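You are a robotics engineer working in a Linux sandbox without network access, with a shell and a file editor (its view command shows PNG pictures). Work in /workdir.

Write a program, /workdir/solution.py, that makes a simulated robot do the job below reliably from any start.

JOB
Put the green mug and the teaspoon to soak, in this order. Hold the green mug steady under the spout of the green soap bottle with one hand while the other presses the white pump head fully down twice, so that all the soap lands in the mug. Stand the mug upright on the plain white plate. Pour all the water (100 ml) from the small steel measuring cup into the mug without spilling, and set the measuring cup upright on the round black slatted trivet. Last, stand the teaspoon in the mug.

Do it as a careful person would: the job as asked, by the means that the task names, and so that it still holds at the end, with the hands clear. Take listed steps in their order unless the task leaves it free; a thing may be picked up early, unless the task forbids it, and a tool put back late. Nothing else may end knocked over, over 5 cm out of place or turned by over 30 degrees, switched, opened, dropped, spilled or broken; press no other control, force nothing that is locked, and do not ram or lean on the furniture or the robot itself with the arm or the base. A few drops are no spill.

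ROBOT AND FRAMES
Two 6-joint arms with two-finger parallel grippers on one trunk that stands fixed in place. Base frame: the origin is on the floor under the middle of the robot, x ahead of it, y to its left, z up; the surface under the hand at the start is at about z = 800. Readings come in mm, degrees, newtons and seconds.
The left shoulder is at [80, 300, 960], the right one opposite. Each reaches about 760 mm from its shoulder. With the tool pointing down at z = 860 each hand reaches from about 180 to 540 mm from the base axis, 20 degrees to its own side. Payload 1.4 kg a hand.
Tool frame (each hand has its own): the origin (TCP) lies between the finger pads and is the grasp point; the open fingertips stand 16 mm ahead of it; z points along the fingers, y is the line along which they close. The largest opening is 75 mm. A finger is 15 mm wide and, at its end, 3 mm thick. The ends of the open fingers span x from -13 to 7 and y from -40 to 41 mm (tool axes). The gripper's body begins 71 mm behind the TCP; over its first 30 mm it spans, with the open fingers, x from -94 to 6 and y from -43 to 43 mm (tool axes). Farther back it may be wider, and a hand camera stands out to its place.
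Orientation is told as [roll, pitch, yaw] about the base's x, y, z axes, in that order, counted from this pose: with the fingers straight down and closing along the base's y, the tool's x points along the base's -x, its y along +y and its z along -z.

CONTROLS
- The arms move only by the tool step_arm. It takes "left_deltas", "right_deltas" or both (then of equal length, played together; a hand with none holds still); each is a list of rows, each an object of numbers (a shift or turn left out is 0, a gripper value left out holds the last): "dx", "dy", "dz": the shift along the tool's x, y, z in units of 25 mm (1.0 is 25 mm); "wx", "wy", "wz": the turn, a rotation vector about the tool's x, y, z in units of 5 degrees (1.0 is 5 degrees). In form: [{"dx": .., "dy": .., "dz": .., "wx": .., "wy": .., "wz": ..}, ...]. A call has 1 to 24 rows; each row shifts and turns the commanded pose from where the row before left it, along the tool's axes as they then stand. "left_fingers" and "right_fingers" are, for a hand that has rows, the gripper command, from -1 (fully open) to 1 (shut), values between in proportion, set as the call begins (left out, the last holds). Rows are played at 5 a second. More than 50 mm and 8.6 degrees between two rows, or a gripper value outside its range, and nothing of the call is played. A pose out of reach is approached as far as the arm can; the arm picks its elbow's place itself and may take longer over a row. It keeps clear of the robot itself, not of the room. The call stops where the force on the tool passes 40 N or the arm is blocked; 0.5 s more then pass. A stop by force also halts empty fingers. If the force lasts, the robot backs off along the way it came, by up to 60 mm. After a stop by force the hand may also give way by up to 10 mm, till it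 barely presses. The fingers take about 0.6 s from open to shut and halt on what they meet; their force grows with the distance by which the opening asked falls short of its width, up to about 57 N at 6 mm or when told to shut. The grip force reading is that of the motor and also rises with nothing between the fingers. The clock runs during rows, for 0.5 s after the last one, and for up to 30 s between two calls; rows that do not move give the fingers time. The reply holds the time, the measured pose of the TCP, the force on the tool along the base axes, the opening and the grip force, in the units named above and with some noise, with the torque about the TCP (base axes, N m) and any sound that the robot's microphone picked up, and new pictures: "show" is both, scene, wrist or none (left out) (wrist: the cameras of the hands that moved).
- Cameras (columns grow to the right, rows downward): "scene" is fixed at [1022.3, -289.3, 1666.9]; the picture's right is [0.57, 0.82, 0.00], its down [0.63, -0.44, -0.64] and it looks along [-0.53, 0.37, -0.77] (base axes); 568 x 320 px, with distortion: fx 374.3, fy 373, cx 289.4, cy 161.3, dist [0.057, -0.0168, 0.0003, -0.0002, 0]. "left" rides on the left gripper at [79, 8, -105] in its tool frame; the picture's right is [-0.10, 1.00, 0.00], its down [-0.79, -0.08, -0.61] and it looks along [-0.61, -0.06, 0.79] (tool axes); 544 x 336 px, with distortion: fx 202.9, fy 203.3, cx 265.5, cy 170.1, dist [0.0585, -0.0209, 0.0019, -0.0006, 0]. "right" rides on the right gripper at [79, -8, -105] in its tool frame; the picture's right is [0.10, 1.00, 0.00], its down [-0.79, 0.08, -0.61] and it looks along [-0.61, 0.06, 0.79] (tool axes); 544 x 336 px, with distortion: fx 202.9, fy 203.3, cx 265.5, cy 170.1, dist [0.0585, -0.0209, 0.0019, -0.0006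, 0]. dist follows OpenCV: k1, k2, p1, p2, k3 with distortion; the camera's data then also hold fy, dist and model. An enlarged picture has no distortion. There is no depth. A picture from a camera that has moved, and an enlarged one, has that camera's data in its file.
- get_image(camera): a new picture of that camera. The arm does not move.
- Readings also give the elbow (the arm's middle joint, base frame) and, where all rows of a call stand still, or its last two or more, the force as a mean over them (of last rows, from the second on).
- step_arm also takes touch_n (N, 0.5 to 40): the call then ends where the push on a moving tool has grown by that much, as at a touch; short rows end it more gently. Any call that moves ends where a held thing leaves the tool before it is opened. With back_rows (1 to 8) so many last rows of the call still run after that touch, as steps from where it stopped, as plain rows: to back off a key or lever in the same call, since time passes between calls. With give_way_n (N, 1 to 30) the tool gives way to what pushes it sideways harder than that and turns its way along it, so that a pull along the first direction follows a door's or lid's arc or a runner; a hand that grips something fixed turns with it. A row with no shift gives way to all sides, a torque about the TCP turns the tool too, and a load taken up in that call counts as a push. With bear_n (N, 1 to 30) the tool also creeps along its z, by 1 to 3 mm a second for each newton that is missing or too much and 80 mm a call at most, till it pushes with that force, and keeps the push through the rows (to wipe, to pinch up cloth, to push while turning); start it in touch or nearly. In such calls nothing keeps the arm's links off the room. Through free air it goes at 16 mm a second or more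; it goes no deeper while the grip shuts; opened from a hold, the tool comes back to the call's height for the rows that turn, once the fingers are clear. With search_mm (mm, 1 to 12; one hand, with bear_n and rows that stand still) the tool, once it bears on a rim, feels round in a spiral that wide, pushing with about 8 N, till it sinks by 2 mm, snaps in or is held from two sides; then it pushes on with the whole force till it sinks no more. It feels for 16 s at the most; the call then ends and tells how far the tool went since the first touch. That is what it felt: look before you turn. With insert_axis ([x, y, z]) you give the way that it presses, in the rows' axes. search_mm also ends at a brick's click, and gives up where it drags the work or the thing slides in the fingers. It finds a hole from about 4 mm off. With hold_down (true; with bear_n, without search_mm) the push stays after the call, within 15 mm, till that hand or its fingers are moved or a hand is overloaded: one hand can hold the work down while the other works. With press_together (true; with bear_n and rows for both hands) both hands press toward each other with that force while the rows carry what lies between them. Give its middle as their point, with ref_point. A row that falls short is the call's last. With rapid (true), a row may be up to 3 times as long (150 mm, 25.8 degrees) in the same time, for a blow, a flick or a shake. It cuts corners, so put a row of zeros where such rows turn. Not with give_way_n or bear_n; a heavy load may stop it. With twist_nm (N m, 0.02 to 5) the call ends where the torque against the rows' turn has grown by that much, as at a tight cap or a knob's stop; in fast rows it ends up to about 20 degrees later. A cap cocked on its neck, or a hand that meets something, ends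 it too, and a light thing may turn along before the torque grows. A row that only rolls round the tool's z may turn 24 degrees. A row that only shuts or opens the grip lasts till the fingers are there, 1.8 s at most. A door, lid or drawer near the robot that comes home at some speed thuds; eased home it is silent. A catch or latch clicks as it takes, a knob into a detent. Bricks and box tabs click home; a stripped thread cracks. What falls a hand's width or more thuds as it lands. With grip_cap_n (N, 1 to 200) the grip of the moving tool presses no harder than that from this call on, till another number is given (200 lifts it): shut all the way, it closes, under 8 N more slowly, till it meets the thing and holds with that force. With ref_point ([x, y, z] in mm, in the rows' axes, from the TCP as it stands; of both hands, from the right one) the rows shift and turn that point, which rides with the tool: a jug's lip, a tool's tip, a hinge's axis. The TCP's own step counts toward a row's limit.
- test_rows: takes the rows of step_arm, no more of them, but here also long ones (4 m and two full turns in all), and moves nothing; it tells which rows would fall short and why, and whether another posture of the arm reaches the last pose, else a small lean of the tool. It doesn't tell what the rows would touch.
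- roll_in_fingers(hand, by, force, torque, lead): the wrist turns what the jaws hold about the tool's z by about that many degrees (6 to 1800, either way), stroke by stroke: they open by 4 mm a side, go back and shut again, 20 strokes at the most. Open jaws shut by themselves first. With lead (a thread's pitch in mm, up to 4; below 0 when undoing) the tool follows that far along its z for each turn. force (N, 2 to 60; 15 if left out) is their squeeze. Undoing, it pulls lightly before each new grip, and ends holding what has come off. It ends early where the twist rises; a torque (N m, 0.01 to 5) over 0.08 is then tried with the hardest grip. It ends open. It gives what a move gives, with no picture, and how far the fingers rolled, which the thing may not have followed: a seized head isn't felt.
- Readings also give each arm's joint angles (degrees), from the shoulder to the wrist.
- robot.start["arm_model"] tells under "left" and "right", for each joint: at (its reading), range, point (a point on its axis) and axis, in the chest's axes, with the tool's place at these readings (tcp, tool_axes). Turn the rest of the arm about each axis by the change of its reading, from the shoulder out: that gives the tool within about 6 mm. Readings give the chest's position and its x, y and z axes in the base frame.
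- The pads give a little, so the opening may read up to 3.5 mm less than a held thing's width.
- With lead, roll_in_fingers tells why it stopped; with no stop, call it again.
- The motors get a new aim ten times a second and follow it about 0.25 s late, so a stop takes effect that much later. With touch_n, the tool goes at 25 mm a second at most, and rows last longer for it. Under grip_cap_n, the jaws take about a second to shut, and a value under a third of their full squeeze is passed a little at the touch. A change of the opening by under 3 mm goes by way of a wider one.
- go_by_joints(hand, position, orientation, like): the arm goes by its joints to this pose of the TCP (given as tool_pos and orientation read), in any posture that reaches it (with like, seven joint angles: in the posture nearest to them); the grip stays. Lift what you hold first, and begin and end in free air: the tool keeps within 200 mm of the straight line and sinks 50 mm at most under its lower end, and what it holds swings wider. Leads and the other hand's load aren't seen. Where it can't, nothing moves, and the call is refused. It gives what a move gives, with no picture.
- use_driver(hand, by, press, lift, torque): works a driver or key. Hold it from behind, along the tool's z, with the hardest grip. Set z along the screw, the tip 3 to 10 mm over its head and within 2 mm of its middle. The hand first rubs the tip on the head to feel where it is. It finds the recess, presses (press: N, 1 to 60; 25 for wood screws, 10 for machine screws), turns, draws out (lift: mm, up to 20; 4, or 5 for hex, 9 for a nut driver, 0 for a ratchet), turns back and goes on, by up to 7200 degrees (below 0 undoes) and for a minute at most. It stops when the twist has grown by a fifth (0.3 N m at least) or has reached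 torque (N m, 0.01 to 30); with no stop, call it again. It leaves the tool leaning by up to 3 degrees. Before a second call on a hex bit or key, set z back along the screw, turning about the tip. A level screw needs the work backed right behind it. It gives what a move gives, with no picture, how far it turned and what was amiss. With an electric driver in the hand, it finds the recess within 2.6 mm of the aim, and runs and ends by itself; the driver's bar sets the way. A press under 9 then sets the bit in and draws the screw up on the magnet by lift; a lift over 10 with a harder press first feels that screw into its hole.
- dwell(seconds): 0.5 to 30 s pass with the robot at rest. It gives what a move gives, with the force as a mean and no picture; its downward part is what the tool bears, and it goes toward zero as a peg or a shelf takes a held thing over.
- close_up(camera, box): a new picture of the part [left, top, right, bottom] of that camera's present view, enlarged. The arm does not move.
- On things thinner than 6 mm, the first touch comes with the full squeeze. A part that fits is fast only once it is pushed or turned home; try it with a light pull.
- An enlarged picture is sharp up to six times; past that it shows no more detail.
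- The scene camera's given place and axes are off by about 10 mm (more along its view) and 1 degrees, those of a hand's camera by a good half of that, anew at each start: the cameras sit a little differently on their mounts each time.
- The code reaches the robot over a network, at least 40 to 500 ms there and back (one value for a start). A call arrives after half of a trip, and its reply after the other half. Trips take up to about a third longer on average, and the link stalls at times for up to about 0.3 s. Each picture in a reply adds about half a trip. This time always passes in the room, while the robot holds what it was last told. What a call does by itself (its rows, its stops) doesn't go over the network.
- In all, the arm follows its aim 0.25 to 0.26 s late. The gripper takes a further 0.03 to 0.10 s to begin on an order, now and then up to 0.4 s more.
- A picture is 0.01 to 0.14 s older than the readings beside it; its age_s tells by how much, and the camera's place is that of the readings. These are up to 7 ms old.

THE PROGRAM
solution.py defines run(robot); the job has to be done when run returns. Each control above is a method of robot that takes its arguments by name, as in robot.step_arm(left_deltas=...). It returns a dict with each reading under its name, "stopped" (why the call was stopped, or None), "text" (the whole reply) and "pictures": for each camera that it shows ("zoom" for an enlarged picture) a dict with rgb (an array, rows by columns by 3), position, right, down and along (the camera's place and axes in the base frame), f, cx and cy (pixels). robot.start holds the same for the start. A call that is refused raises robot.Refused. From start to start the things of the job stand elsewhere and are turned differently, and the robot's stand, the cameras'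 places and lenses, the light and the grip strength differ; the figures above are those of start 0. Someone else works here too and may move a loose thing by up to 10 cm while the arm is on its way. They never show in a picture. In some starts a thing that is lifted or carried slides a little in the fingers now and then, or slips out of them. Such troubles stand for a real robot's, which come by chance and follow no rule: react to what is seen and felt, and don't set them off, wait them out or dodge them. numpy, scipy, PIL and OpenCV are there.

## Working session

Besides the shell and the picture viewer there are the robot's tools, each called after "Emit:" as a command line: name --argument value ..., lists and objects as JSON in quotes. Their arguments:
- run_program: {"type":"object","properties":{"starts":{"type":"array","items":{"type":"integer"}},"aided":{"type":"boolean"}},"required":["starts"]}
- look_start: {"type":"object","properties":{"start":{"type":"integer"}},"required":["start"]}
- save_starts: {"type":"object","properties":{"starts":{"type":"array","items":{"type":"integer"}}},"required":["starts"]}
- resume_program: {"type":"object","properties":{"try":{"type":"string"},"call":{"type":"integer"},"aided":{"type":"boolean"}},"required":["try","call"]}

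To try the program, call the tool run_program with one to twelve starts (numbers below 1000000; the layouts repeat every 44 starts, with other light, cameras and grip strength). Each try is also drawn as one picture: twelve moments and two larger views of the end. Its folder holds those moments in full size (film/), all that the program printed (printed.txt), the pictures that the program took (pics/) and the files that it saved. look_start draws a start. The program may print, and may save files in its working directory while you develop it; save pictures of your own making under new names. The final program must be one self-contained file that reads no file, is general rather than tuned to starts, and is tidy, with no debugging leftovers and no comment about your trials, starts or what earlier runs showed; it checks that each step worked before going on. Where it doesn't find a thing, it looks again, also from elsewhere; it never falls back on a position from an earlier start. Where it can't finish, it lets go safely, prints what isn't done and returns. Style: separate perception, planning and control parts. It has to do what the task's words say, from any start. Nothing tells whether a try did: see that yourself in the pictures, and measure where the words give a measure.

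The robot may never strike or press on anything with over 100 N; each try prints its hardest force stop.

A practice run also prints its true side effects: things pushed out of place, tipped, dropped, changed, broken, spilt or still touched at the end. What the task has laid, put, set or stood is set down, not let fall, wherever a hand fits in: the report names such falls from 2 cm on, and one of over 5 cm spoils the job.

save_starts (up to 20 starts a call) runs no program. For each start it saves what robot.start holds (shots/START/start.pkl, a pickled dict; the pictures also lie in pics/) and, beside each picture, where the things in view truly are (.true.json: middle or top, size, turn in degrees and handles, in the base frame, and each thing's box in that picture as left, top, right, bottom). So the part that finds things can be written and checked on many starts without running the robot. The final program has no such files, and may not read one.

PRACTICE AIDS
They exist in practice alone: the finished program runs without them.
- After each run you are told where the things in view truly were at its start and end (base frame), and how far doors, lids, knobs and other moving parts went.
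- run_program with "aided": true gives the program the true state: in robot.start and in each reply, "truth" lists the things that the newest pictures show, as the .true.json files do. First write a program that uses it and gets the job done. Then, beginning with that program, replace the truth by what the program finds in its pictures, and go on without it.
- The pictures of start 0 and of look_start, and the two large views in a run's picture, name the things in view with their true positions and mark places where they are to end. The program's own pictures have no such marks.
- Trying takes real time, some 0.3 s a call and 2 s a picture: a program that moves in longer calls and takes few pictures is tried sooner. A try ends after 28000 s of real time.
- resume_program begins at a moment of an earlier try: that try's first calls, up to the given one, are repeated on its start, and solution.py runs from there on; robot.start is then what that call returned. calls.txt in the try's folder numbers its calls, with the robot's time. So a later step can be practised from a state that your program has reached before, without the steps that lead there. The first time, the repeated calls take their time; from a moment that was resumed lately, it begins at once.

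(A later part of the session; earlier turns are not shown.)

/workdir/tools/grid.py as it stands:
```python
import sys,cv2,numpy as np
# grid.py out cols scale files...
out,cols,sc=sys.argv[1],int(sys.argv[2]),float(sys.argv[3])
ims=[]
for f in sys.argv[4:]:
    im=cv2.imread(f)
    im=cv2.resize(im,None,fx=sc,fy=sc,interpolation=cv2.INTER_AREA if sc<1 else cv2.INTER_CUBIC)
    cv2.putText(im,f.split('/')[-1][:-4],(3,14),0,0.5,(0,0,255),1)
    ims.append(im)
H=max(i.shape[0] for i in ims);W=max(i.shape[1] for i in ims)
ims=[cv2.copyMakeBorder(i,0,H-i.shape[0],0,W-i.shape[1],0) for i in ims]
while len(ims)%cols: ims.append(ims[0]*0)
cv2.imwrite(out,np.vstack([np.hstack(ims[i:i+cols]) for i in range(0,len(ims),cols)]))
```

```bash
cd /workdir && cat src/e_job.py
```

```text
from d_control import *  # dev-only

# ======================================================================================
# THE JOB
# ======================================================================================

NEEDED = ("bottle", "trivet", "mug", "plate", "cup", "spoon")
EMPTY_WEIGHT, WATER_WEIGHT = {"mug": 3.15, "cup": 0.8, "spoon": 0.2}, 1.0
SETTLING = {"mug": (2.5, 2.5, 1.5, 0.5, 0.5, 3.0), "cup": (2.5, 2.5, 1.5, 0.5, 0.5, 3.0), "spoon": (5.0, 9.0, 0.3, 0.5, 0.5, 7.0)}
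CENTRE_OF_MASS = {"mug": (4.0, 0.0, 45.0), "cup": (12.0, 0.0, 25.0), "spoon": (30.0, 0.0, 8.0)}


class Scout:
    """Moves the hands' cameras about to find the things and to keep track of them."""

    def __init__(self, robot, arms):
        self.robot, self.belief = robot, Belief(robot.start)
        self.sight = Sight(robot, self.belief)
        self.planner = Planner(self.belief, self.sight.table)
        self.mover = Mover(arms, self.planner)
        self.sure, self.last_place = set(), {}
        self.first_views = [View(side, [robot.start["pictures"][side]]) for side in SIDES]
        for view in self.first_views:
            self.sight.see_fingers(view)

    def leave_start(self):
        """Get both hands clear of the tall things that may stand right beside them."""
        for view in [self.sight.overview()] + self.first_views:
            self.sight.track_all(view)
            self.sight.find_missing(view, ("bottle", "mug", "roll", "trivet"))
        for side in SIDES:
            self.mover.arms[side].fingers(NARROW)
            self.mover.rise(side, CLEAR_HEIGHT)
        self.mover.floor = TABLE_Z + 235.0
        for side in SIDES:
            self.mover.park(side)

    def observe(self, view, names=Sight.ORDER, steady=()):
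        """Take in a view. What a hand's camera has seen is sure; what is gone from its place is not."""
        verdicts = self.sight.track_all(view, names, steady)
        for name, verdict in verdicts.items():
            if verdict is False or name in self.sight.turn_votes:
                self.sure.discard(name)
            elif verdict and view.camera != "scene":
                self.sure.add(name)
        return verdicts

    def survey(self):
        """Find the things and map the table, from the scene camera and from above with each hand."""
        sight, mover = self.sight, self.mover
        overview = sight.overview()
        sight.find_missing(overview, Sight.ORDER[:-1])
        sight.map_table(overview)
        sight.find_missing(overview, ("spoon",))
        mover.floor = TABLE_Z + 235.0
        for side in SIDES:
            for joints in SURVEY[side]:
                if mover.go(side, joints):
                    view = sight.hand_view(side)
                    self.observe(view)
                    sight.find_missing(view, NEEDED + ("roll",))
            mover.park(side)
        mover.floor = TABLE_Z
        for name in NEEDED:
            with suppress(GiveUp):
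                self.locate(name)
        self.map_table()

    def map_table(self):
        """Map the table anew, with the empty hands out of the way."""
        for side in SIDES:
            self.mover.park(side)
        overview = self.sight.overview()
        self.observe(overview)
        self.sight.map_table(overview)

    def look_at(self, point, earlier):
        """A view of a point from a free hand, from a new direction if possible."""
        options = [(cost, side, joints) for side in SIDES if self.mover.held(side) is None
                   for cost, joints in viewpoints(self.planner.space(side, other_arm=False), self.belief, point, earlier)]
        for _, side, joints in sorted(options, key=lambda option: option[0]):
            if self.mover.held(other_side(side)) is None:
                self.mover.park(other_side(side))
            if self.mover.go(side, joints):
                earlier.append((point, self.belief.camera(side)[:3, 3]))
                return self.sight.hand_view(side)
        return None

    def place_to_search(self, name, searched):
        """By turns, a place where something like the thing has shown, and a fresh one, from where it last was outward."""
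        glimpses, spots = self.sight.glimpses[name], self.sight.likely_spots(name)
        guess = self.last_place.get(name, np.array([520.0, 0.0, TABLE_Z]))
        if glimpses and len(searched) % 2 == 0:
            return max(glimpses, key=lambda seen: seen[0] - 0.08 * sum(length(seen[1] - place) < 40.0 for place in searched))[1]
        fresh = np.min([np.full(len(spots), 170.0)] + [length(spots - place[:2]) for place in searched], axis=0)
        return np.r_[spots[np.argmax(10.0 * fresh - length(spots - guess[:2]))], TABLE_Z] if len(spots) else guess

    def lose(self, name, decoy=False):
        """Forget where a thing was; with decoy, something else was taken for it."""
        self.last_place[name] = self.belief.pose(name)[:3, 3]
        if decoy:
            self.sight.decoys[name].append(self.last_place[name])
        else:
            self.sight.glimpses[name].clear()
        self.belief.forget(name)
        self.sight.turn_votes.pop(name, None)
        self.sure.discard(name)

    def locate(self, name):
        """Make sure of where a thing stands and how it is turned, looking from elsewhere if need be."""
        belief, earlier, searched, doubts = self.belief, [], [], 0
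        for _ in range(24):
            if name in self.sure or name in belief.holder:
                return
            if len(searched) == 8:
                self.sight.decoys[name].clear()
            if name not in belief.anchor and len(searched) % 4 == 0:
                for side in SIDES:
                    if self.mover.held(side) is None:
                        self.mover.park(side)
                self.sight.find_missing(self.sight.overview(), (name,))
            if name not in belief.anchor:
                searched.append(self.place_to_search(name, searched))
            view = self.look_at(belief.pose(name)[:3, 3] if name in belief.anchor else searched[-1], earlier)
            if view is not None:
                self.sight.find_missing(view, (name,))
                verdict = self.observe(view).get(name, True)
                doubts = 0 if verdict else doubts + 1
                if verdict is False or doubts > 2:
                    self.lose(name, decoy=True)
                    doubts = 0
        raise GiveUp(f"the {name} was not found")

    def spoon_stands(self):
        """Look for the spoon in the mug, from afar and then from near by."""
        mouth, earlier, sureness = carry(self.belief.pose("mug"), MUG_HEIGHT * UP), [], 0.0
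        for attempt in range(4):
            view = self.look_at(mouth, earlier) if attempt else self.sight.scene_view(mouth, 130.0)
            if view is not None and self.observe(view).get("mug"):
                sureness += self.sight.spoon_stands(view)
            if sureness >= 1.0:
                return True
        return False

    def see_hold(self, side, name, poses, doubt, favours=0.0):
        """Find out with both cameras which of these poses in the tool's frame a held thing has."""
        views = [self.sight.hand_view(side), self.sight.scene_view(self.belief.pose(name)[:3, 3], 150.0)]
        self.sight.choose_hold(views, name, poses, doubt, favours)

    def check(self, side, names):
        """Look at things with a hand's camera and with the scene camera; complain if one is not where it was.

        Returns for each whether it was seen: None if neither camera can tell, False if the hand's camera denies it.
        """
        belief = self.belief
        before = {name: belief.pose(name) for name in names if name not in belief.holder}
        near = self.observe(self.sight.hand_view(side))
        middle = np.mean([belief.pose(name)[:3, 3] for name in names], 0) + 40.0 * UP
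        afar = self.observe(self.sight.scene_view(middle, 170.0), steady=[name for name in near if near[name] and name not in belief.holder])
        for name, pose in before.items():
            if not near[name] and (afar[name] is False or near[name] is False and not afar[name]):
                self.lose(name)
                raise Trouble(f"the {name} is gone from its place")
            change = untwist(inverse(pose) @ belief.pose(name))
            if length(change[:2]) > 15.0 or name in self.sight.turn_votes or abs(change[5]) > 12.0 and len(MARKS[name][1]):
                self.sure.discard(name)
                raise Trouble(f"the {name} has been moved")
        return {name: afar[name] if near[name] is None else near[name] for name in names}


@dataclass
class Step:
    """One step of the job: what it is, the thing in hand, what else it needs, its station and its action."""
    text: str
    thing: str
    needs: str
    station: callable
    action: callable


class Job:
    PATIENCE = 8

    def __init__(self, scout):
        self.scout, self.belief, self.sight = scout, scout.belief, scout.sight
        self.planner, self.mover, self.arms = scout.planner, scout.mover, scout.mover.arms
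        self.side, self.grasp, self.taken_at, self.finished, self.doubts = None, None, None, [], []
        self.strokes, self.weight = 0, dict(EMPTY_WEIGHT, cup=EMPTY_WEIGHT["cup"] + WATER_WEIGHT)
        self.steps = [
            Step("soap in the mug", "mug", "bottle", lambda: SoapStation(self.planner), self.pump_soap),
            Step("mug on the plate", "mug", "plate", lambda: seat_station(self.belief, "mug", "plate"), self.set_down),
            Step("water in the mug", "cup", "mug", lambda: PourStation(self.belief), self.pour),
            Step("measuring cup on the trivet", "cup", "trivet", lambda: seat_station(self.belief, "cup", "trivet"), self.set_down),
            Step("teaspoon in the mug", "spoon", "mug", lambda: SpoonStation(self.belief), self.stand_spoon),
        ]

    # ---- The order of things ----

    def run(self):
        troubles = 0
        while self.steps:
            try:
                if troubles:
                    self.recover()
                self.do_step()
                self.review()
                troubles = 0
            except Trouble as trouble:
                print(f"{self.steps[0].text}: {trouble}")
                self.planner.letdowns[self.side, self.grasp] += 0.5
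                troubles += 1
                if troubles > self.PATIENCE:
                    raise GiveUp(str(trouble)) from trouble

    def do_step(self):
        """Do the next step, taking its thing up, or laying it down to take it in a better way, as needed."""
        step, name = self.steps[0], self.steps[0].thing
        ahead = [later for later in self.steps if later.thing == name]
        for side in SIDES:
            if self.mover.held(side) not in (None, name):
                self.put_away(side)
        for _ in range(8):
            for needed in [name] + [later.needs for later in ahead]:
                self.locate(needed)
            stations = [later.station() for later in ahead]
            if name not in self.belief.holder:
                self.take(name, stations)
                continue
            side = self.belief.holder[name]
            station, costs = self.planner.next_station(name, stations, side, self.present_grasp(name))
            way = self.bring(side, station, costs, (step.needs,) if station is stations[0] else ())
            if way is None:
                self.put_away(side)
                self.planner.letdowns[side, self.grasp] += 3.0
                raise Trouble(f"the {name} cannot be brought to its place")
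            if station is stations[0]:
                step.action(side, step.station, way)
                self.finished.append(self.steps.pop(0))
                return
            self.set_down(side, lambda: station, way)
        raise Trouble(f"no hold on the {name} serves")

    def locate(self, name):
        """Make sure of a thing. If it is not found, free the hands, which may hide it, and search again."""
        try:
            self.scout.locate(name)
        except GiveUp:
            if not self.belief.holder:
                raise
            self.put_away(self.side)
            self.sight.decoys[name].clear()
            self.scout.locate(name)

    def seated(self, name, support):
        offset = (self.belief.pose(name) - self.belief.pose(support))[:2, 3]
        return length(offset) < SOLIDS[support].drums[0][0] - 45.0

    def review(self):
        """Take a step up again if its thing no longer stands on its support."""
        if not self.steps:
            self.scout.observe(self.sight.overview())
        for step in [step for step in self.finished if step.needs in PROFILES]:
            if {step.thing, step.needs} <= self.belief.anchor.keys() and not self.seated(step.thing, step.needs):
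                self.finished.remove(step)
                self.steps.insert(0, step)
                raise Trouble(f"the {step.thing} has left the {step.needs}")

    def recover(self):
        """Find out what the hands still hold and get the empty ones clear."""
        for side, arm in self.arms.items():
            name = self.mover.held(side)
            if name is not None and not self.has_grip(side):
                self.scout.lose(name)
                if self.weight[name] > EMPTY_WEIGHT[name]:
                    self.doubts.append(f"the {name} fell with the water in it, so some may have been spilt")
            arm.load = self.weight.get(self.mover.held(side), 0.0)
            if self.mover.held(side) is None:
                if arm.opening < NARROW - 2.0:
                    arm.fingers(NARROW)
                self.mover.rise(side, min(self.belief.tool(side)[2, 3] + HOVER, 1020.0))
        self.review()

    def wind_up(self):
        """Set down whatever is still held and clear the hands."""
        for side in SIDES:
            name = self.mover.held(side)
            try:
                if name is not None and self.has_grip(side):
                    self.put_away(side)
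                self.mover.park(side)
            except Trouble as trouble:
                print(f"clearing the {side} hand: {trouble}")

    # ---- Taking, bringing and setting down ----

    def hold(self, name):
        return inverse(self.belief.local(name))

    def present_grasp(self, name):
        return replace(self.grasp, hold=self.hold(name))

    def tool_for(self, station, pose):
        """The tool's pose that brings the held thing to a pose on its way at a station."""
        return pose @ station.holds(self.present_grasp(station.name))[0]

    def has_grip(self, side):
        return self.grasp.widths[0] <= self.arms[side].opening <= self.grasp.widths[1]

    def check_grip(self, side):
        if not self.has_grip(side):
            raise Trouble(f"the {self.mover.held(side)} is no longer in the fingers")

    def reach_over(self, name, stations):
        """Bring an open hand over a thing. Returns the hand, the grasp and the tool's pose for it in the thing's frame."""
        for side, grasp, tool in self.planner.picks(name, stations)[:8]:
            relative = inverse(self.belief.pose(name)) @ tool
            self.mover.park(other_side(side))
            if abs(self.arms[side].opening - grasp.opening) > 3.0:
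                self.arms[side].fingers(grasp.opening)
            if self.mover.go_to(side, raised(tool, HOVER), lambda: self.scout.check(side, (name,))):
                return side, grasp, relative
        self.scout.sure.discard(name)
        self.scout.locate(name)
        self.scout.map_table()
        raise Trouble(f"no hand gets at the {name}")

    def take(self, name, stations):
        belief, mover = self.belief, self.mover
        side, self.grasp, relative = self.reach_over(name, stations)
        self.side, arm, lowest = side, self.arms[side], 9.0 if name == "spoon" else 0.0
        seen = self.scout.check(side, (name,))[name]
        if not seen:
            self.scout.lose(name, decoy=seen is False)
            raise Trouble(f"the {name} is not seen under the hand")
        for height in (HOVER - 8.0, lowest):
            mover.aim(side, raised(belief.pose(name) @ relative, height))
            self.scout.check(side, (name,))
        mover.aim(side, raised(belief.pose(name) @ relative, lowest))
        if name == "spoon":
            arm.load_point = FINGERTIP
            mover.glide(side, belief.pose(name) @ relative, 0.2, load=-1.8)
        arm.fingers(0.0)
        if not self.has_grip(side):
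            arm.fingers(self.grasp.opening)
            mover.glide(side, raised(mover.goal(side), HOVER), load=0.0)
            self.scout.sure.discard(name)
            raise Trouble(f"the fingers missed the {name}")
        off = untwist(inverse(relative) @ inverse(belief.pose(name)) @ belief.tool(side))
        hold = self.grasp.meant @ twist(off * [1, 0, 1, 0, 1, 0] * (name != "spoon"))
        belief.hold(name, side, inverse(hold), [3.0, 2.0, 3.0, 3.0, 3.0, 4.0])
        self.lift(side, name)

    def lift(self, side, name):
        mover, start, level = self.mover, self.mover.goal(side), self.belief.pose(name)[2, 3]
        self.taken_at = start
        if name != "spoon":
            self.arms[side].load_point = carry(self.belief.local(name), CENTRE_OF_MASS[name])
        mover.glide(side, raised(start, 4.0), 0.2, load=self.weight[name])
        mover.glide(side, raised(start, mover.headroom(side, start)), 0.3)
        self.check_grip(side)
        if name == "spoon":
            self.look_for_roll(side)
        self.scout.check(side, (name,))
        if name != "spoon" and self.present_grasp(name).has_slid():
            landing, resting = self.present_grasp(name).touchdown(SOLIDS[name].drums[0][0])
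            self.release(side, stood_up(mover.goal(side) @ inverse(landing), level), landing, resting)
            raise Trouble(f"the {name} slid in the fingers")

    def bring(self, side, station, costs, watched=()):
        """Carry the held thing to the start of one of a station's ways, and tell which, if any."""
        self.mover.park(other_side(side))
        watch = (lambda: self.scout.check(side, watched)) if watched else None
        starts = self.mover.space(side).joints(self.tool_for(station, station.paths[:, 0]))
        costs = costs + np.nan_to_num(travel(starts, self.arms[side].goal)) / 2500.0
        for way in np.argsort(costs)[:6]:
            if np.isfinite(costs[way]) and self.mover.go(side, starts[way], watch):
                self.check_grip(side)
                return way
        return None

    def confirm(self, side, station, way, names):
        """Look at the held thing, which is named first, and at others; make sure that the way still works."""
        self.scout.check(side, names)
        if not self.planner.works(station().only(way), side, self.present_grasp(names[0])):
            raise Trouble(f"the {names[0]} needs another way")

    def put_away(self, side):
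        """Lay the held thing on a spare place, or else where it was taken, or else right under the hand."""
        name = self.mover.held(side)
        space = self.planner.space(side, other_arm=False)
        origin = Station(name, descents(self.taken_at[None] @ inverse(self.grasp.meant)), np.zeros(1))
        for place in (spare_station(space, name), origin):
            way = self.bring(side, place, place.rate(space, self.present_grasp(name)))
            if way is not None:
                return self.set_down(side, lambda: place, way)
        seat, (landing, resting) = origin.paths[0, -1], origin.holds(self.present_grasp(name))
        if length((self.mover.goal(side) - self.taken_at)[:3, 3]) > HOVER + 15.0:
            seat = stood_up(self.mover.goal(side) @ inverse(landing), TABLE_Z)
            body = move_beads(seat, SOLIDS[name].filled())
            if space.gaps(body).min() < 3.0 or space.table.room(body).min() < 10.0:
                raise Trouble(f"there is no place for the {name}")
        self.release(side, seat, landing, resting)

    def set_down(self, side, station, way):
        mover, name, supports = self.mover, station().name, station().meets
        self.confirm(side, station, way, (name,) + supports)
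        mover.aim(side, self.tool_for(station(), raised(station().paths[way, -1], 30.0)))
        self.scout.check(side, (name,) + supports)
        seat, (landing, resting) = station().paths[way, -1], station().holds(self.present_grasp(name))
        if name != "spoon":
            mover.aim(side, raised(seat, 8.0) @ landing, 0.3)
        self.release(side, seat, landing, resting)
        for support in supports:
            self.scout.locate(name)
            self.scout.locate(support)
            if not self.seated(name, support):
                raise Trouble(f"the {name} is not on the {support}")

    def release(self, side, seat, landing, resting):
        """Lower the held thing onto a seat close under it, let go and lift the hand."""
        belief, mover, name = self.belief, self.mover, self.mover.held(side)
        if name == "spoon":
            mover.glide(side, raised(seat, 4.0) @ resting, 0.2)
        else:
            down = [between(mover.goal(side), seat @ landing, 4), between(seat @ landing, raised(seat, -3.0) @ resting, 4)]
            mover.sweep(side, np.concatenate(down), 0.1, load=-1.0)
        self.check_grip(side)
        righted, level = self.hold(name) @ inverse(resting), TABLE_Z if on_table(seat) else seat[2, 3]
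        belief.define(name, lambda x: stood_up(belief.pose(name, x) @ righted, level), SETTLING[name])
        mover.glide(side, mover.goal(side), load=0.0)
        self.arms[side].fingers(self.grasp.opening)
        mover.glide(side, raised(mover.goal(side), HOVER + 3.0))
        self.scout.sure.discard(name)
        self.scout.observe(self.sight.hand_view(side))

    # ---- Soap ----

    def hold_under_nozzle(self, side, station, way):
        self.confirm(side, station, way, ("mug", "bottle"))
        self.mover.aim(side, soap_paths(self.belief)[0][way, -1] @ self.hold("mug"), 0.3)

    def pump_soap(self, side, station, way):
        presser = other_side(side)
        self.hold_under_nozzle(side, station, way)
        self.scout.check(side, ("mug", "bottle"))
        presses = self.reach_pump(presser, station())
        press = next(presses)
        while self.strokes < 2:
            for height in (20.0, 9.0):
                self.scout.check(presser, ("mug", "bottle"))
                self.mover.aim(presser, raised(press_paths(self.belief)[0][press, 1], height), 0.3)
            self.catch_the_stream(side, station, way)
            path = press_paths(self.belief)[0][press]
            if self.arms[presser].can_stroke(self.mover.space(presser).joints(path[-1])):
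                self.press_pump(presser, path)
            else:
                press = next(presses)
        self.sight.rest(3.0)
        self.mover.park(presser)
        before, under = soap_paths(self.belief)[0][way]
        self.mover.glide(side, before @ inverse(under) @ self.mover.goal(side), 0.3)

    def reach_pump(self, side, station):
        """Bring shut fingers over the pump head, in one way after another that leaves room for the other arm."""
        holder, presses = other_side(side), station.presses[side]
        beside = holder_beads(self.planner.space(holder), self.arms[holder].goal, self.present_grasp("mug"))
        costs = np.array([press.cost_beside(*beside) for press in presses])
        self.arms[side].fingers(0.0, 20.0)
        for i in np.argsort(costs)[:min(np.isfinite(costs).sum(), 6)]:
            if self.mover.go_to(side, press_paths(self.belief)[0][presses[i].way, 0]):
                yield presses[i].way
        raise Trouble("the free hand does not get at the pump")

    def catch_the_stream(self, side, station, way):
        """Make sure that the nozzle is well inside the mouth of the mug."""
        for _ in range(3):
            self.scout.check(side, ("mug", "bottle"))
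            self.check_grip(side)
            mouths = carry(np.array([self.belief.pose("mug"), soap_paths(self.belief)[0][way, -1]]), MUG_HEIGHT * UP)
            if length((mouths[0] - mouths[1]) * [1.0, 1.0, 0.5]) < 5.0:
                return
            self.hold_under_nozzle(side, station, way)
        raise Trouble("the mug does not stay under the nozzle")

    def on_pump(self, side, touch):
        """Whether the head bears the fingertips, whose command lies below it."""
        off = carry(self.belief.tool(side), FINGERTIP) - carry(touch, FINGERTIP)
        return -10.0 < off[2] < 14.0 and length(off[:2]) < 13.0

    def press_pump(self, side, path):
        arm, (above, touch, _) = self.arms[side], path
        arm.load_point = FINGERTIP
        self.mover.glide(side, raised(touch, -1.0), 0.1)
        self.mover.glide(side, raised(touch, -2.0), 0.2, load=-17.0 / arm.softness())
        borne = self.on_pump(side, touch)
        if borne:
            self.strokes += 1
            arm.stroke(self.mover.space(side).joints(raised(self.belief.tool(side), -PUMP_STROKE)))
            if not self.on_pump(side, touch):
                self.doubts.append("the fingers left the pump head during a stroke, so it may not have gone fully down")
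        self.mover.glide(side, touch, 0.3, load=0.0)
        self.mover.glide(side, above, 0.3)
        if not borne:
            raise Trouble("the fingers missed the pump head")

    # ---- Water ----

    def pour(self, side, station, way):
        belief, mover = self.belief, self.mover

        def tipping(first, last):
            return pouring(belief.pose("mug"), np.linspace(first, last, 20), *PourStation.WAYS[way]) @ self.hold("cup")

        self.confirm(side, station, way, ("cup", "mug"))
        mover.aim(side, raised(tipping(0.0, 0.0)[0], 8.0))
        self.scout.check(side, ("cup", "mug"))
        to_the_brim = tipping(0.0, 22.0)
        mover.sweep(side, to_the_brim)
        self.arms[side].settle()
        self.scout.check(side, ("cup", "mug"))
        mover.aim(side, tipping(22.0, 22.0)[0])
        self.check_grip(side)
        over = tipping(22.0, PourStation.LAST_ANGLE)
        mover.sweep(side, over, 1.0, EMPTY_WEIGHT["cup"])
        self.sight.rest(2.0)
        self.scout.observe(self.sight.hand_view(side), ("cup",))
        emptied = lean_of(belief.pose("cup")) > 92.0
        self.sight.rest(2.0)
        if not mover.sweep_high(side, tipping(PourStation.LAST_ANGLE, 0.0), PourStation.LIFT, ("mug",)):
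            mover.sweep(side, np.concatenate([to_the_brim, over])[::-1], 0.8)
        if not emptied:
            raise Trouble("the cup did not tip far enough")
        self.weight.update(cup=EMPTY_WEIGHT["cup"], mug=EMPTY_WEIGHT["mug"] + WATER_WEIGHT)

    # ---- Spoon ----

    def look_for_roll(self, side):
        self.scout.see_hold(side, "spoon", spoon_holds(self.grasp, self.arms[side].opening), [4.0, 1.5, 4.0, 6.0, 7.0, 6.0])

    def look_for_swing(self, side):
        """The spoon may have swung between the jaws on its way, which the hand's camera alone hardly shows."""
        swings, pivot = np.arange(-48.0, 49.0, 12.0), 13.0 * UP
        poses = shift(pivot) @ turn("y", swings) @ shift(-pivot) @ self.belief.local("spoon")
        self.scout.see_hold(side, "spoon", poses, [3.0, 1.5, 3.0, 2.0, 4.0, 3.0], 0.22 * (swings == 0.0))

    def lower_spoon(self, side, station, way):
        believed_flat = abs(self.belief.local("spoon")[1, 2]) < 0.7
        if believed_flat and self.arms[side].opening <= ON_EDGE:
            self.look_for_roll(side)
        self.look_for_swing(side)
        self.confirm(side, station, way, ("spoon", "mug"))
        self.mover.aim(side, raised(station().paths[way, 0], -8.0) @ self.hold("spoon"))
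        self.confirm(side, station, way, ("spoon", "mug"))
        above, mouth, inside = station().paths[way] @ self.hold("spoon")
        self.mover.aim(side, raised(above, -10.0))
        self.mover.aim(side, mouth, 0.3)
        self.mover.glide(side, inside, 0.2)

    def stand_spoon(self, side, station, way):
        mover, above = self.mover, self.mover.goal(side)
        try:
            self.lower_spoon(side, station, way)
        except Trouble:
            if self.has_grip(side):
                mover.glide(side, above)
                raise
        self.arms[side].fingers(self.grasp.opening)
        self.scout.lose("spoon")
        mover.back_off(side)
        self.belief.last_stood["spoon"] = STANDING_SPOON, self.belief.pose("mug")
        mover.park(side)
        if not self.scout.spoon_stands():
            raise Trouble("the spoon is not seen in the mug")


def run(robot):
    arms = {side: Arm(robot, side) for side in SIDES}
    scout = Scout(robot, arms)
    job = Job(scout)
    try:
        scout.leave_start()
        scout = Scout(robot, arms)
        scout.sight.rest(0.5)
        job = Job(scout)
        scout.survey()
        job.run()
    except (Trouble, GiveUp, robot.Refused) as reason:
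        print(f"Giving up: {reason}")
    job.wind_up()
    print("Not done: " + ", ".join(step.text for step in job.steps) if job.steps else "All steps done.")
    for doubt in job.doubts:
        print(f"In doubt: {doubt}")
```

View /workdir/runs/064_start257/film.png

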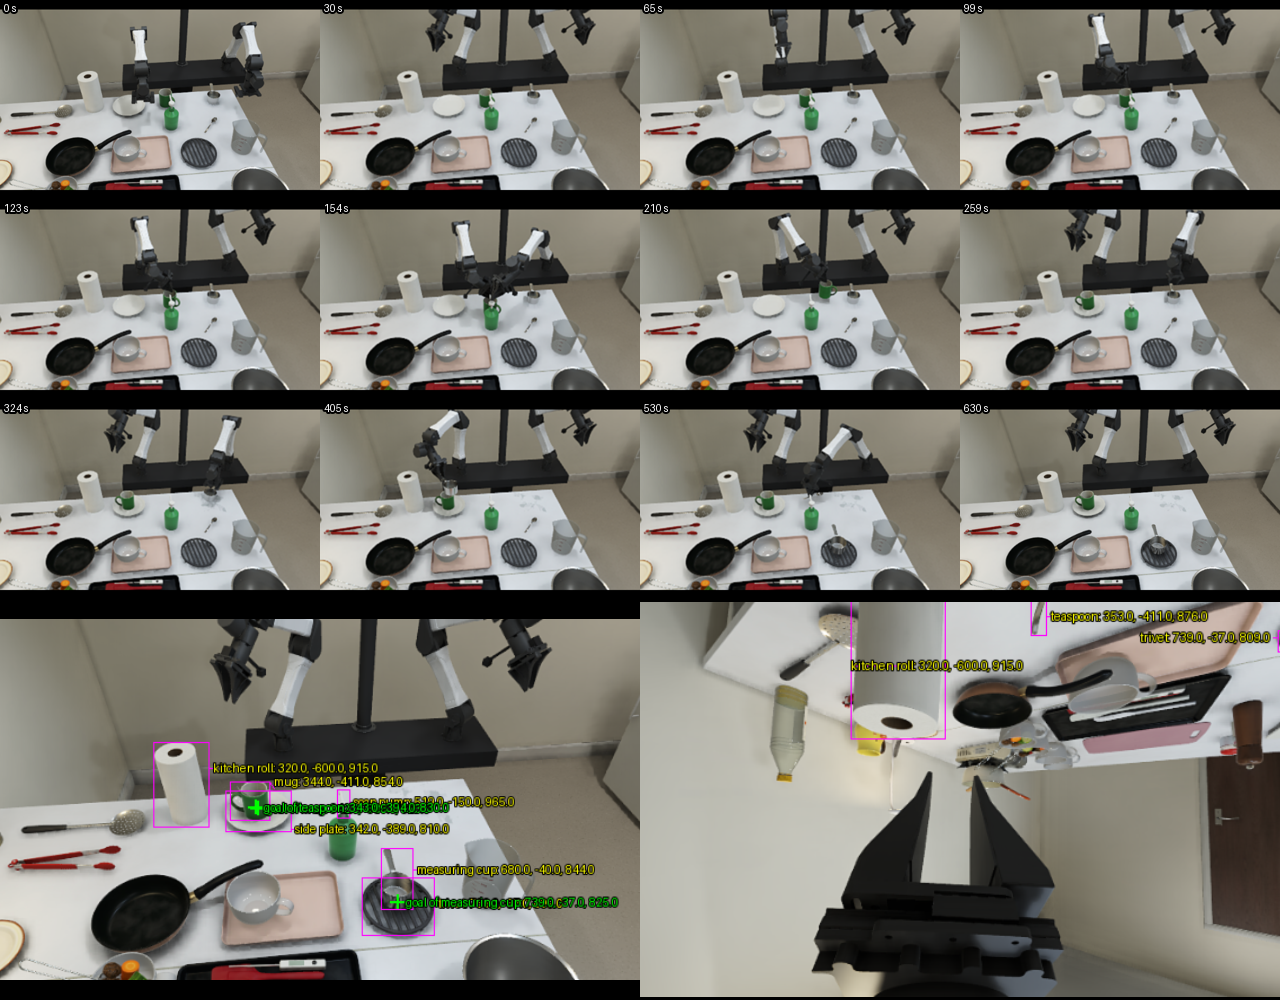

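```bash
cd /workdir && P=runs/064_start248/pics && python3 tools/grid.py view/s248.png 2 1.2 $P/709_zoom.png $P/713_right.png $P/717_right.png $P/721_right.png && grep -n "def spoon_stands" -A45 src/b_perception.py
```

```text
633:    def spoon_stands(self, view):
634-        """How surely, from 0 to 1, the spoon's handle shows over the rim of the mug."""
635-        mug = self._hide(view, ("mug", "plate")) @ self.belief.pose("mug")
636-        outline = Outline(marks([(0, 0, -22), (0, 0, 38)], 14, 2.6).astype(np.float32), None)
637-        around, skew, lean = (grid.ravel() for grid in np.mgrid[:360:3.0, -30:31:15.0, 14:39:6.0])
638-        poses = mug @ turn("z", around) @ shift([MUG_RADIUS - 6.0, 0.0, MUG_HEIGHT]) @ turn("z", skew) @ turn("y", lean)
639-        spread = np.diag(np.square([1.5, 1.5, 0.1, 3.0, 3.0, 0.1]))
640-        best = poses[peaks(poses[:, :3, 3], evidence(*view.judge(outline, poses, 1.5)), 5.0, 6)]
641-        found = max((match(view, outline, pose, spread, self.rng) for pose in best), key=lambda one: evidence(one.fit, one.share))
642-        self.last, self.best = found, best  # dev-only
643-        return ramp(found.fit, 0.45, 0.75) * (found.share > 0.7)
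644-
645-    def _ground(self, points):
646-        """How high over the table a thing would rest at these places."""
647-        heights = np.zeros(points.shape[:-1])
648-        for name in PROFILES.keys() & self.belief.anchor.keys():
649-            heights = np.maximum(heights, np.interp(length((points - self.belief.pose(name)[:3, 3])[..., :2]), *PROFILES[name], right=0.0))
650-        return heights
651-
652-    def _resting(self, name, spots, yaws):
653-        poses = standing(spots[..., 0], spots[..., 1], yaws).reshape(-1, 4, 4)
654-        if name in CARRIED:
655-            near, far = (self._ground(carry(poses, [along, 0.0, 0.0])) for along in (0.0, 110.0 * (name == "spoon")))
656-            poses = poses @ shift(np.outer(near, UP)) @ turn("y", np.degrees(np.arctan2(near - far, 110.0)))
657-        return poses
658-
659-    def _candidates(self, view, name, spots):
660-        """The best poses among these spots: first by the round body alone, then in every turn."""
661-        eye = self._hide_others(view, name)
662-        poses = eye @ self._resting(name, spots, 0.0)
663-        blur = np.clip(3.0 * view.f / np.median(length(poses[:, :3, 3])), 1.5, 5.0)
664-        fit, share = view.judge(Outline.of(name, turned=False), poses, blur)
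665-        merit = np.where(share > 0.3, np.sqrt(share) * (fit + 0.5), -9.0)
666-        spots = spots[peaks(spots, merit, *((6.0, 250) if name == "spoon" else (15.0, 20)))]
667-        poses = self._resting(name, spots[:, None], self.YAWS if MARKS[name][1] else np.zeros(1))
668-        merit = evidence(*view.judge(Outline.of(name), eye @ poses, blur))
669-        poses = poses[peaks(carry(poses, [60.0, 0, 0]), merit, 15.0, 6)]
670-        spread = np.diag(np.square([4.0, 4.0, 4.0, 1.0, 1.0, 3.0]))
671-        return [(pose, match(view, Outline.of(name), eye @ pose, spread, self.rng)) for pose in poses]
672-
673-    def find(self, view, name, spots):
674-        """Search these spots for a thing; if it is there, the belief has it from now on."""
675-        belief = self.belief
676-        for other in set(belief.anchor) - set(belief.holder) - {name}:
677-            stacked = {name, other} & set(CARRIED) and {name, other} & set(PROFILES)
678-            if SOLIDS[other].drums and not stacked:
```

View /workdir/view/s248.png

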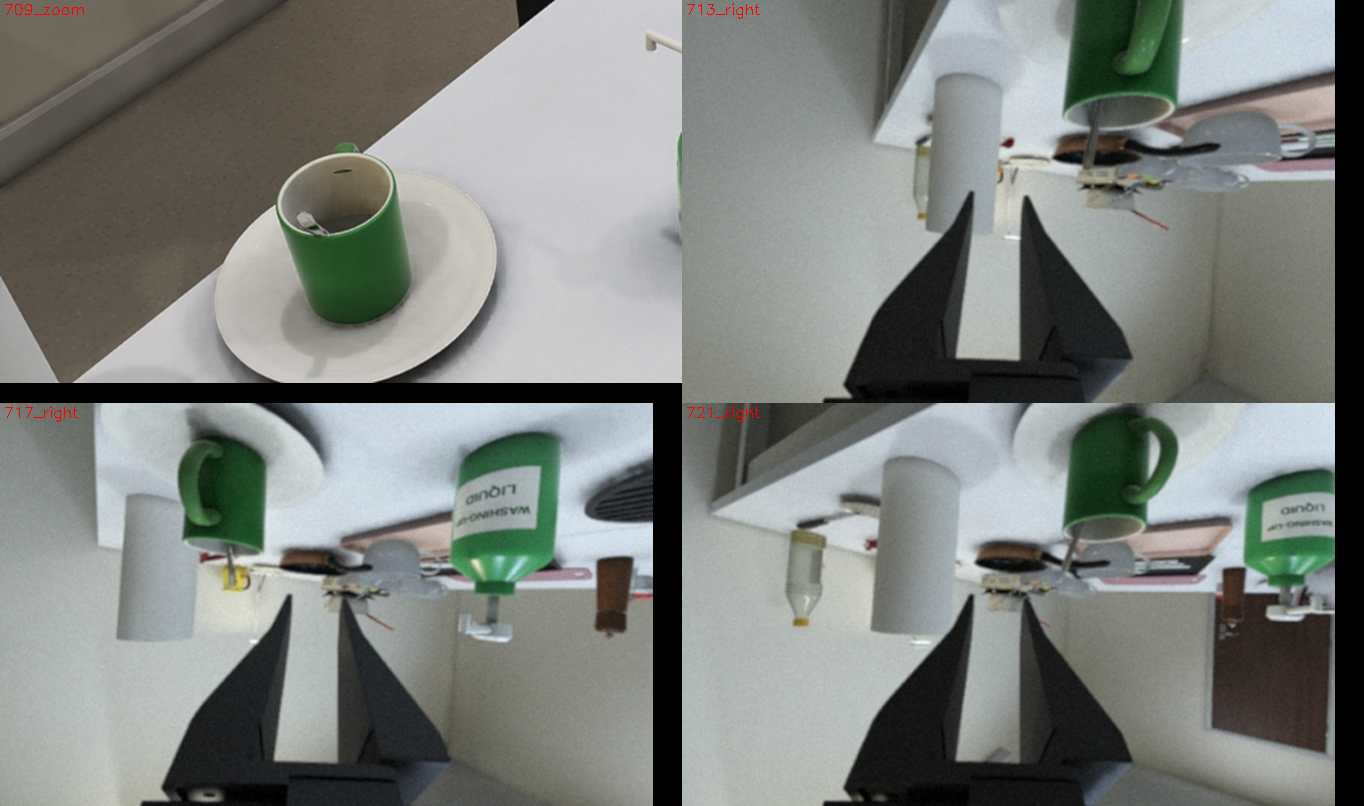

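```bash
cd /workdir; ls tools exp | head -120
```

```text
exp:
__pycache__
armdraw.py
base21.py
calib.py
cam.py
collect.py
crops.py
data.py
dbg1.py
dbg2.py
dev_055.py
devhooks.py
edgetest.py
final_051.py
final_055.py
final_059.py
fingers.py
fitcam.py
fitcmp.py
fitfing.py
fitmodel.py
fitmodel2.py
fitreg.py
free.py
heights.py
held.py
kin.py
lay.py
mv.py
ov.py
pitchtest.py
plan2.py
plantest.py
pour.py
ptest.py
ptest2.py
pumptest.py
recovertest.py
replay.py
rolltest.py
sagtest.py
selfan.py
selfprobe.py
show.py
spoontest.py
state.pkl
stats.py
swingstat.py
swingtest.py
t127.py
t49.py
t50.py
t51.py
t52.py
t53.py
t54.py
t55.py
t56.py
t60.py
t61.py
t62.py
t63.py
trailtest.py
worst.py
wristdraw.py
wristfind.py

tools:
droop.py
grid.py
kin0.py
lg.sh
mont.py
picks.py
sub.py
unused.py
```

```bash
cd /workdir && sed -n 695,725p runs/064_start248/calls.txt | cut -c1-170; grep -n "def viewpoints" -A32 src/c_planning.py; grep -n "STANDING_SPOON" src/*.py; grep -n "last_stood" src/*.py
```

```text
695 668.2 s dwell
696 668.2 s get_image
697 669.3 s test_rows
698 674.0 s step_arm
699 674.1 s test_rows
700 677.5 s step_arm
701 678.5 s dwell
702 678.6 s get_image
703 679.5 s test_rows
704 682.9 s step_arm
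705 682.9 s test_rows
706 687.2 s step_arm
707 688.3 s dwell
708 688.3 s get_image
709 689.2 s test_rows
710 693.5 s step_arm
711 693.6 s close_up
712 693.7 s close_up
713 693.8 s close_up
714 693.9 s close_up
715 694.0 s close_up
716 694.1 s close_up
717 694.1 s close_up
718 694.3 s close_up
719 694.4 s close_up
720 695.9 s test_rows
721 699.5 s step_arm
722 700.6 s dwell
723 700.6 s get_image
724 701.7 s test_rows
725 705.2 s step_arm
292:def viewpoints(space, belief, target, earlier=()):
293-    """Postures from which a hand's camera has a near, open and new view of a point, the best first.
294-
295-    Earlier looks are given as the point looked at and the camera's place.
296-    """
297-    side, rng = space.side, np.random.default_rng(len(earlier))
298-    heading, tilt, distance, u, v = rng.uniform([-80, 0, 200, -0.6, -0.6], [80, 55, 480, 0.6, -0.2], (1500, 5)).T
299-    attitudes = pointing(np.zeros(3), azimuth_of(target - arm_root(side)) + heading, tilt)
300-    rays = np.c_[u, v, np.ones_like(u)]
301-    seen = carry(belief.mount[side], rays * (distance / length(rays))[:, None])
302-    tools = shift(target - (attitudes[:, :3, :3] @ seen[..., None])[..., 0]) @ attitudes
303-    eyes = (tools @ belief.mount[side])[:, :3, 3]
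304-    costs = space.strain(tools[:, None], NARROW) + distance / 100.0
305-    able = np.flatnonzero(np.isfinite(costs))
306-    if not len(able):
307-        return []
308-    joints, costs, eyes = space.joints(tools[able]), costs[able], eyes[able]
309-    toward = (eyes - target) / distance[able, None]
310-    line = target + toward[:, None] * np.arange(70.0, 200.0, 20.0)[:, None]
311-    costs += 3.0 * shortfall(space.gaps(np.concatenate([line, 0 * line[..., :1]], -1)).min(1), 25.0)
312-    costs += 3.0 * shortfall(toward[:, 2], 0.8) + travel(joints, belief.joints[side]) / 1000.0
313-    for eye in [eye for point, eye in earlier if length(point - target) < 80.0]:
314-        costs += 4.0 * shortfall(length(toward - (eye - target) / length(eye - target)), 0.8)
315-    costs[space.clearance(joints, NARROW) < 30.0] = np.inf
316-    return [(costs[i], joints[i]) for i in np.argsort(costs)[:4] if np.isfinite(costs[i])]
317-
318-
319-@dataclass(eq=False)
320-class Grasp:
321-    """A way to hold a thing. Poses are the tool's in the thing's frame: as meant, and as it has come to be."""
322-    meant: np.ndarray
323-    opening: float
324-    widths: tuple
src/a_models.py:95:STANDING_SPOON = Solid(((58, MUG_HEIGHT, 138),))
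src/e_job.py:570:        self.belief.last_stood["spoon"] = STANDING_SPOON, self.belief.pose("mug")
src/b_perception.py:291:        self.anchor, self.holder, self.last_stood = {}, {}, {}
src/b_perception.py:328:        return self.last_stood | {name: (SOLIDS[name], self.pose(name)) for name in self.anchor}
src/b_perception.py:382:        self.last_stood.pop(name, None)
src/b_perception.py:396:            self.last_stood[name] = SOLIDS[name], self.pose(name)
src/e_job.py:570:        self.belief.last_stood["spoon"] = STANDING_SPOON, self.belief.pose("mug")
```

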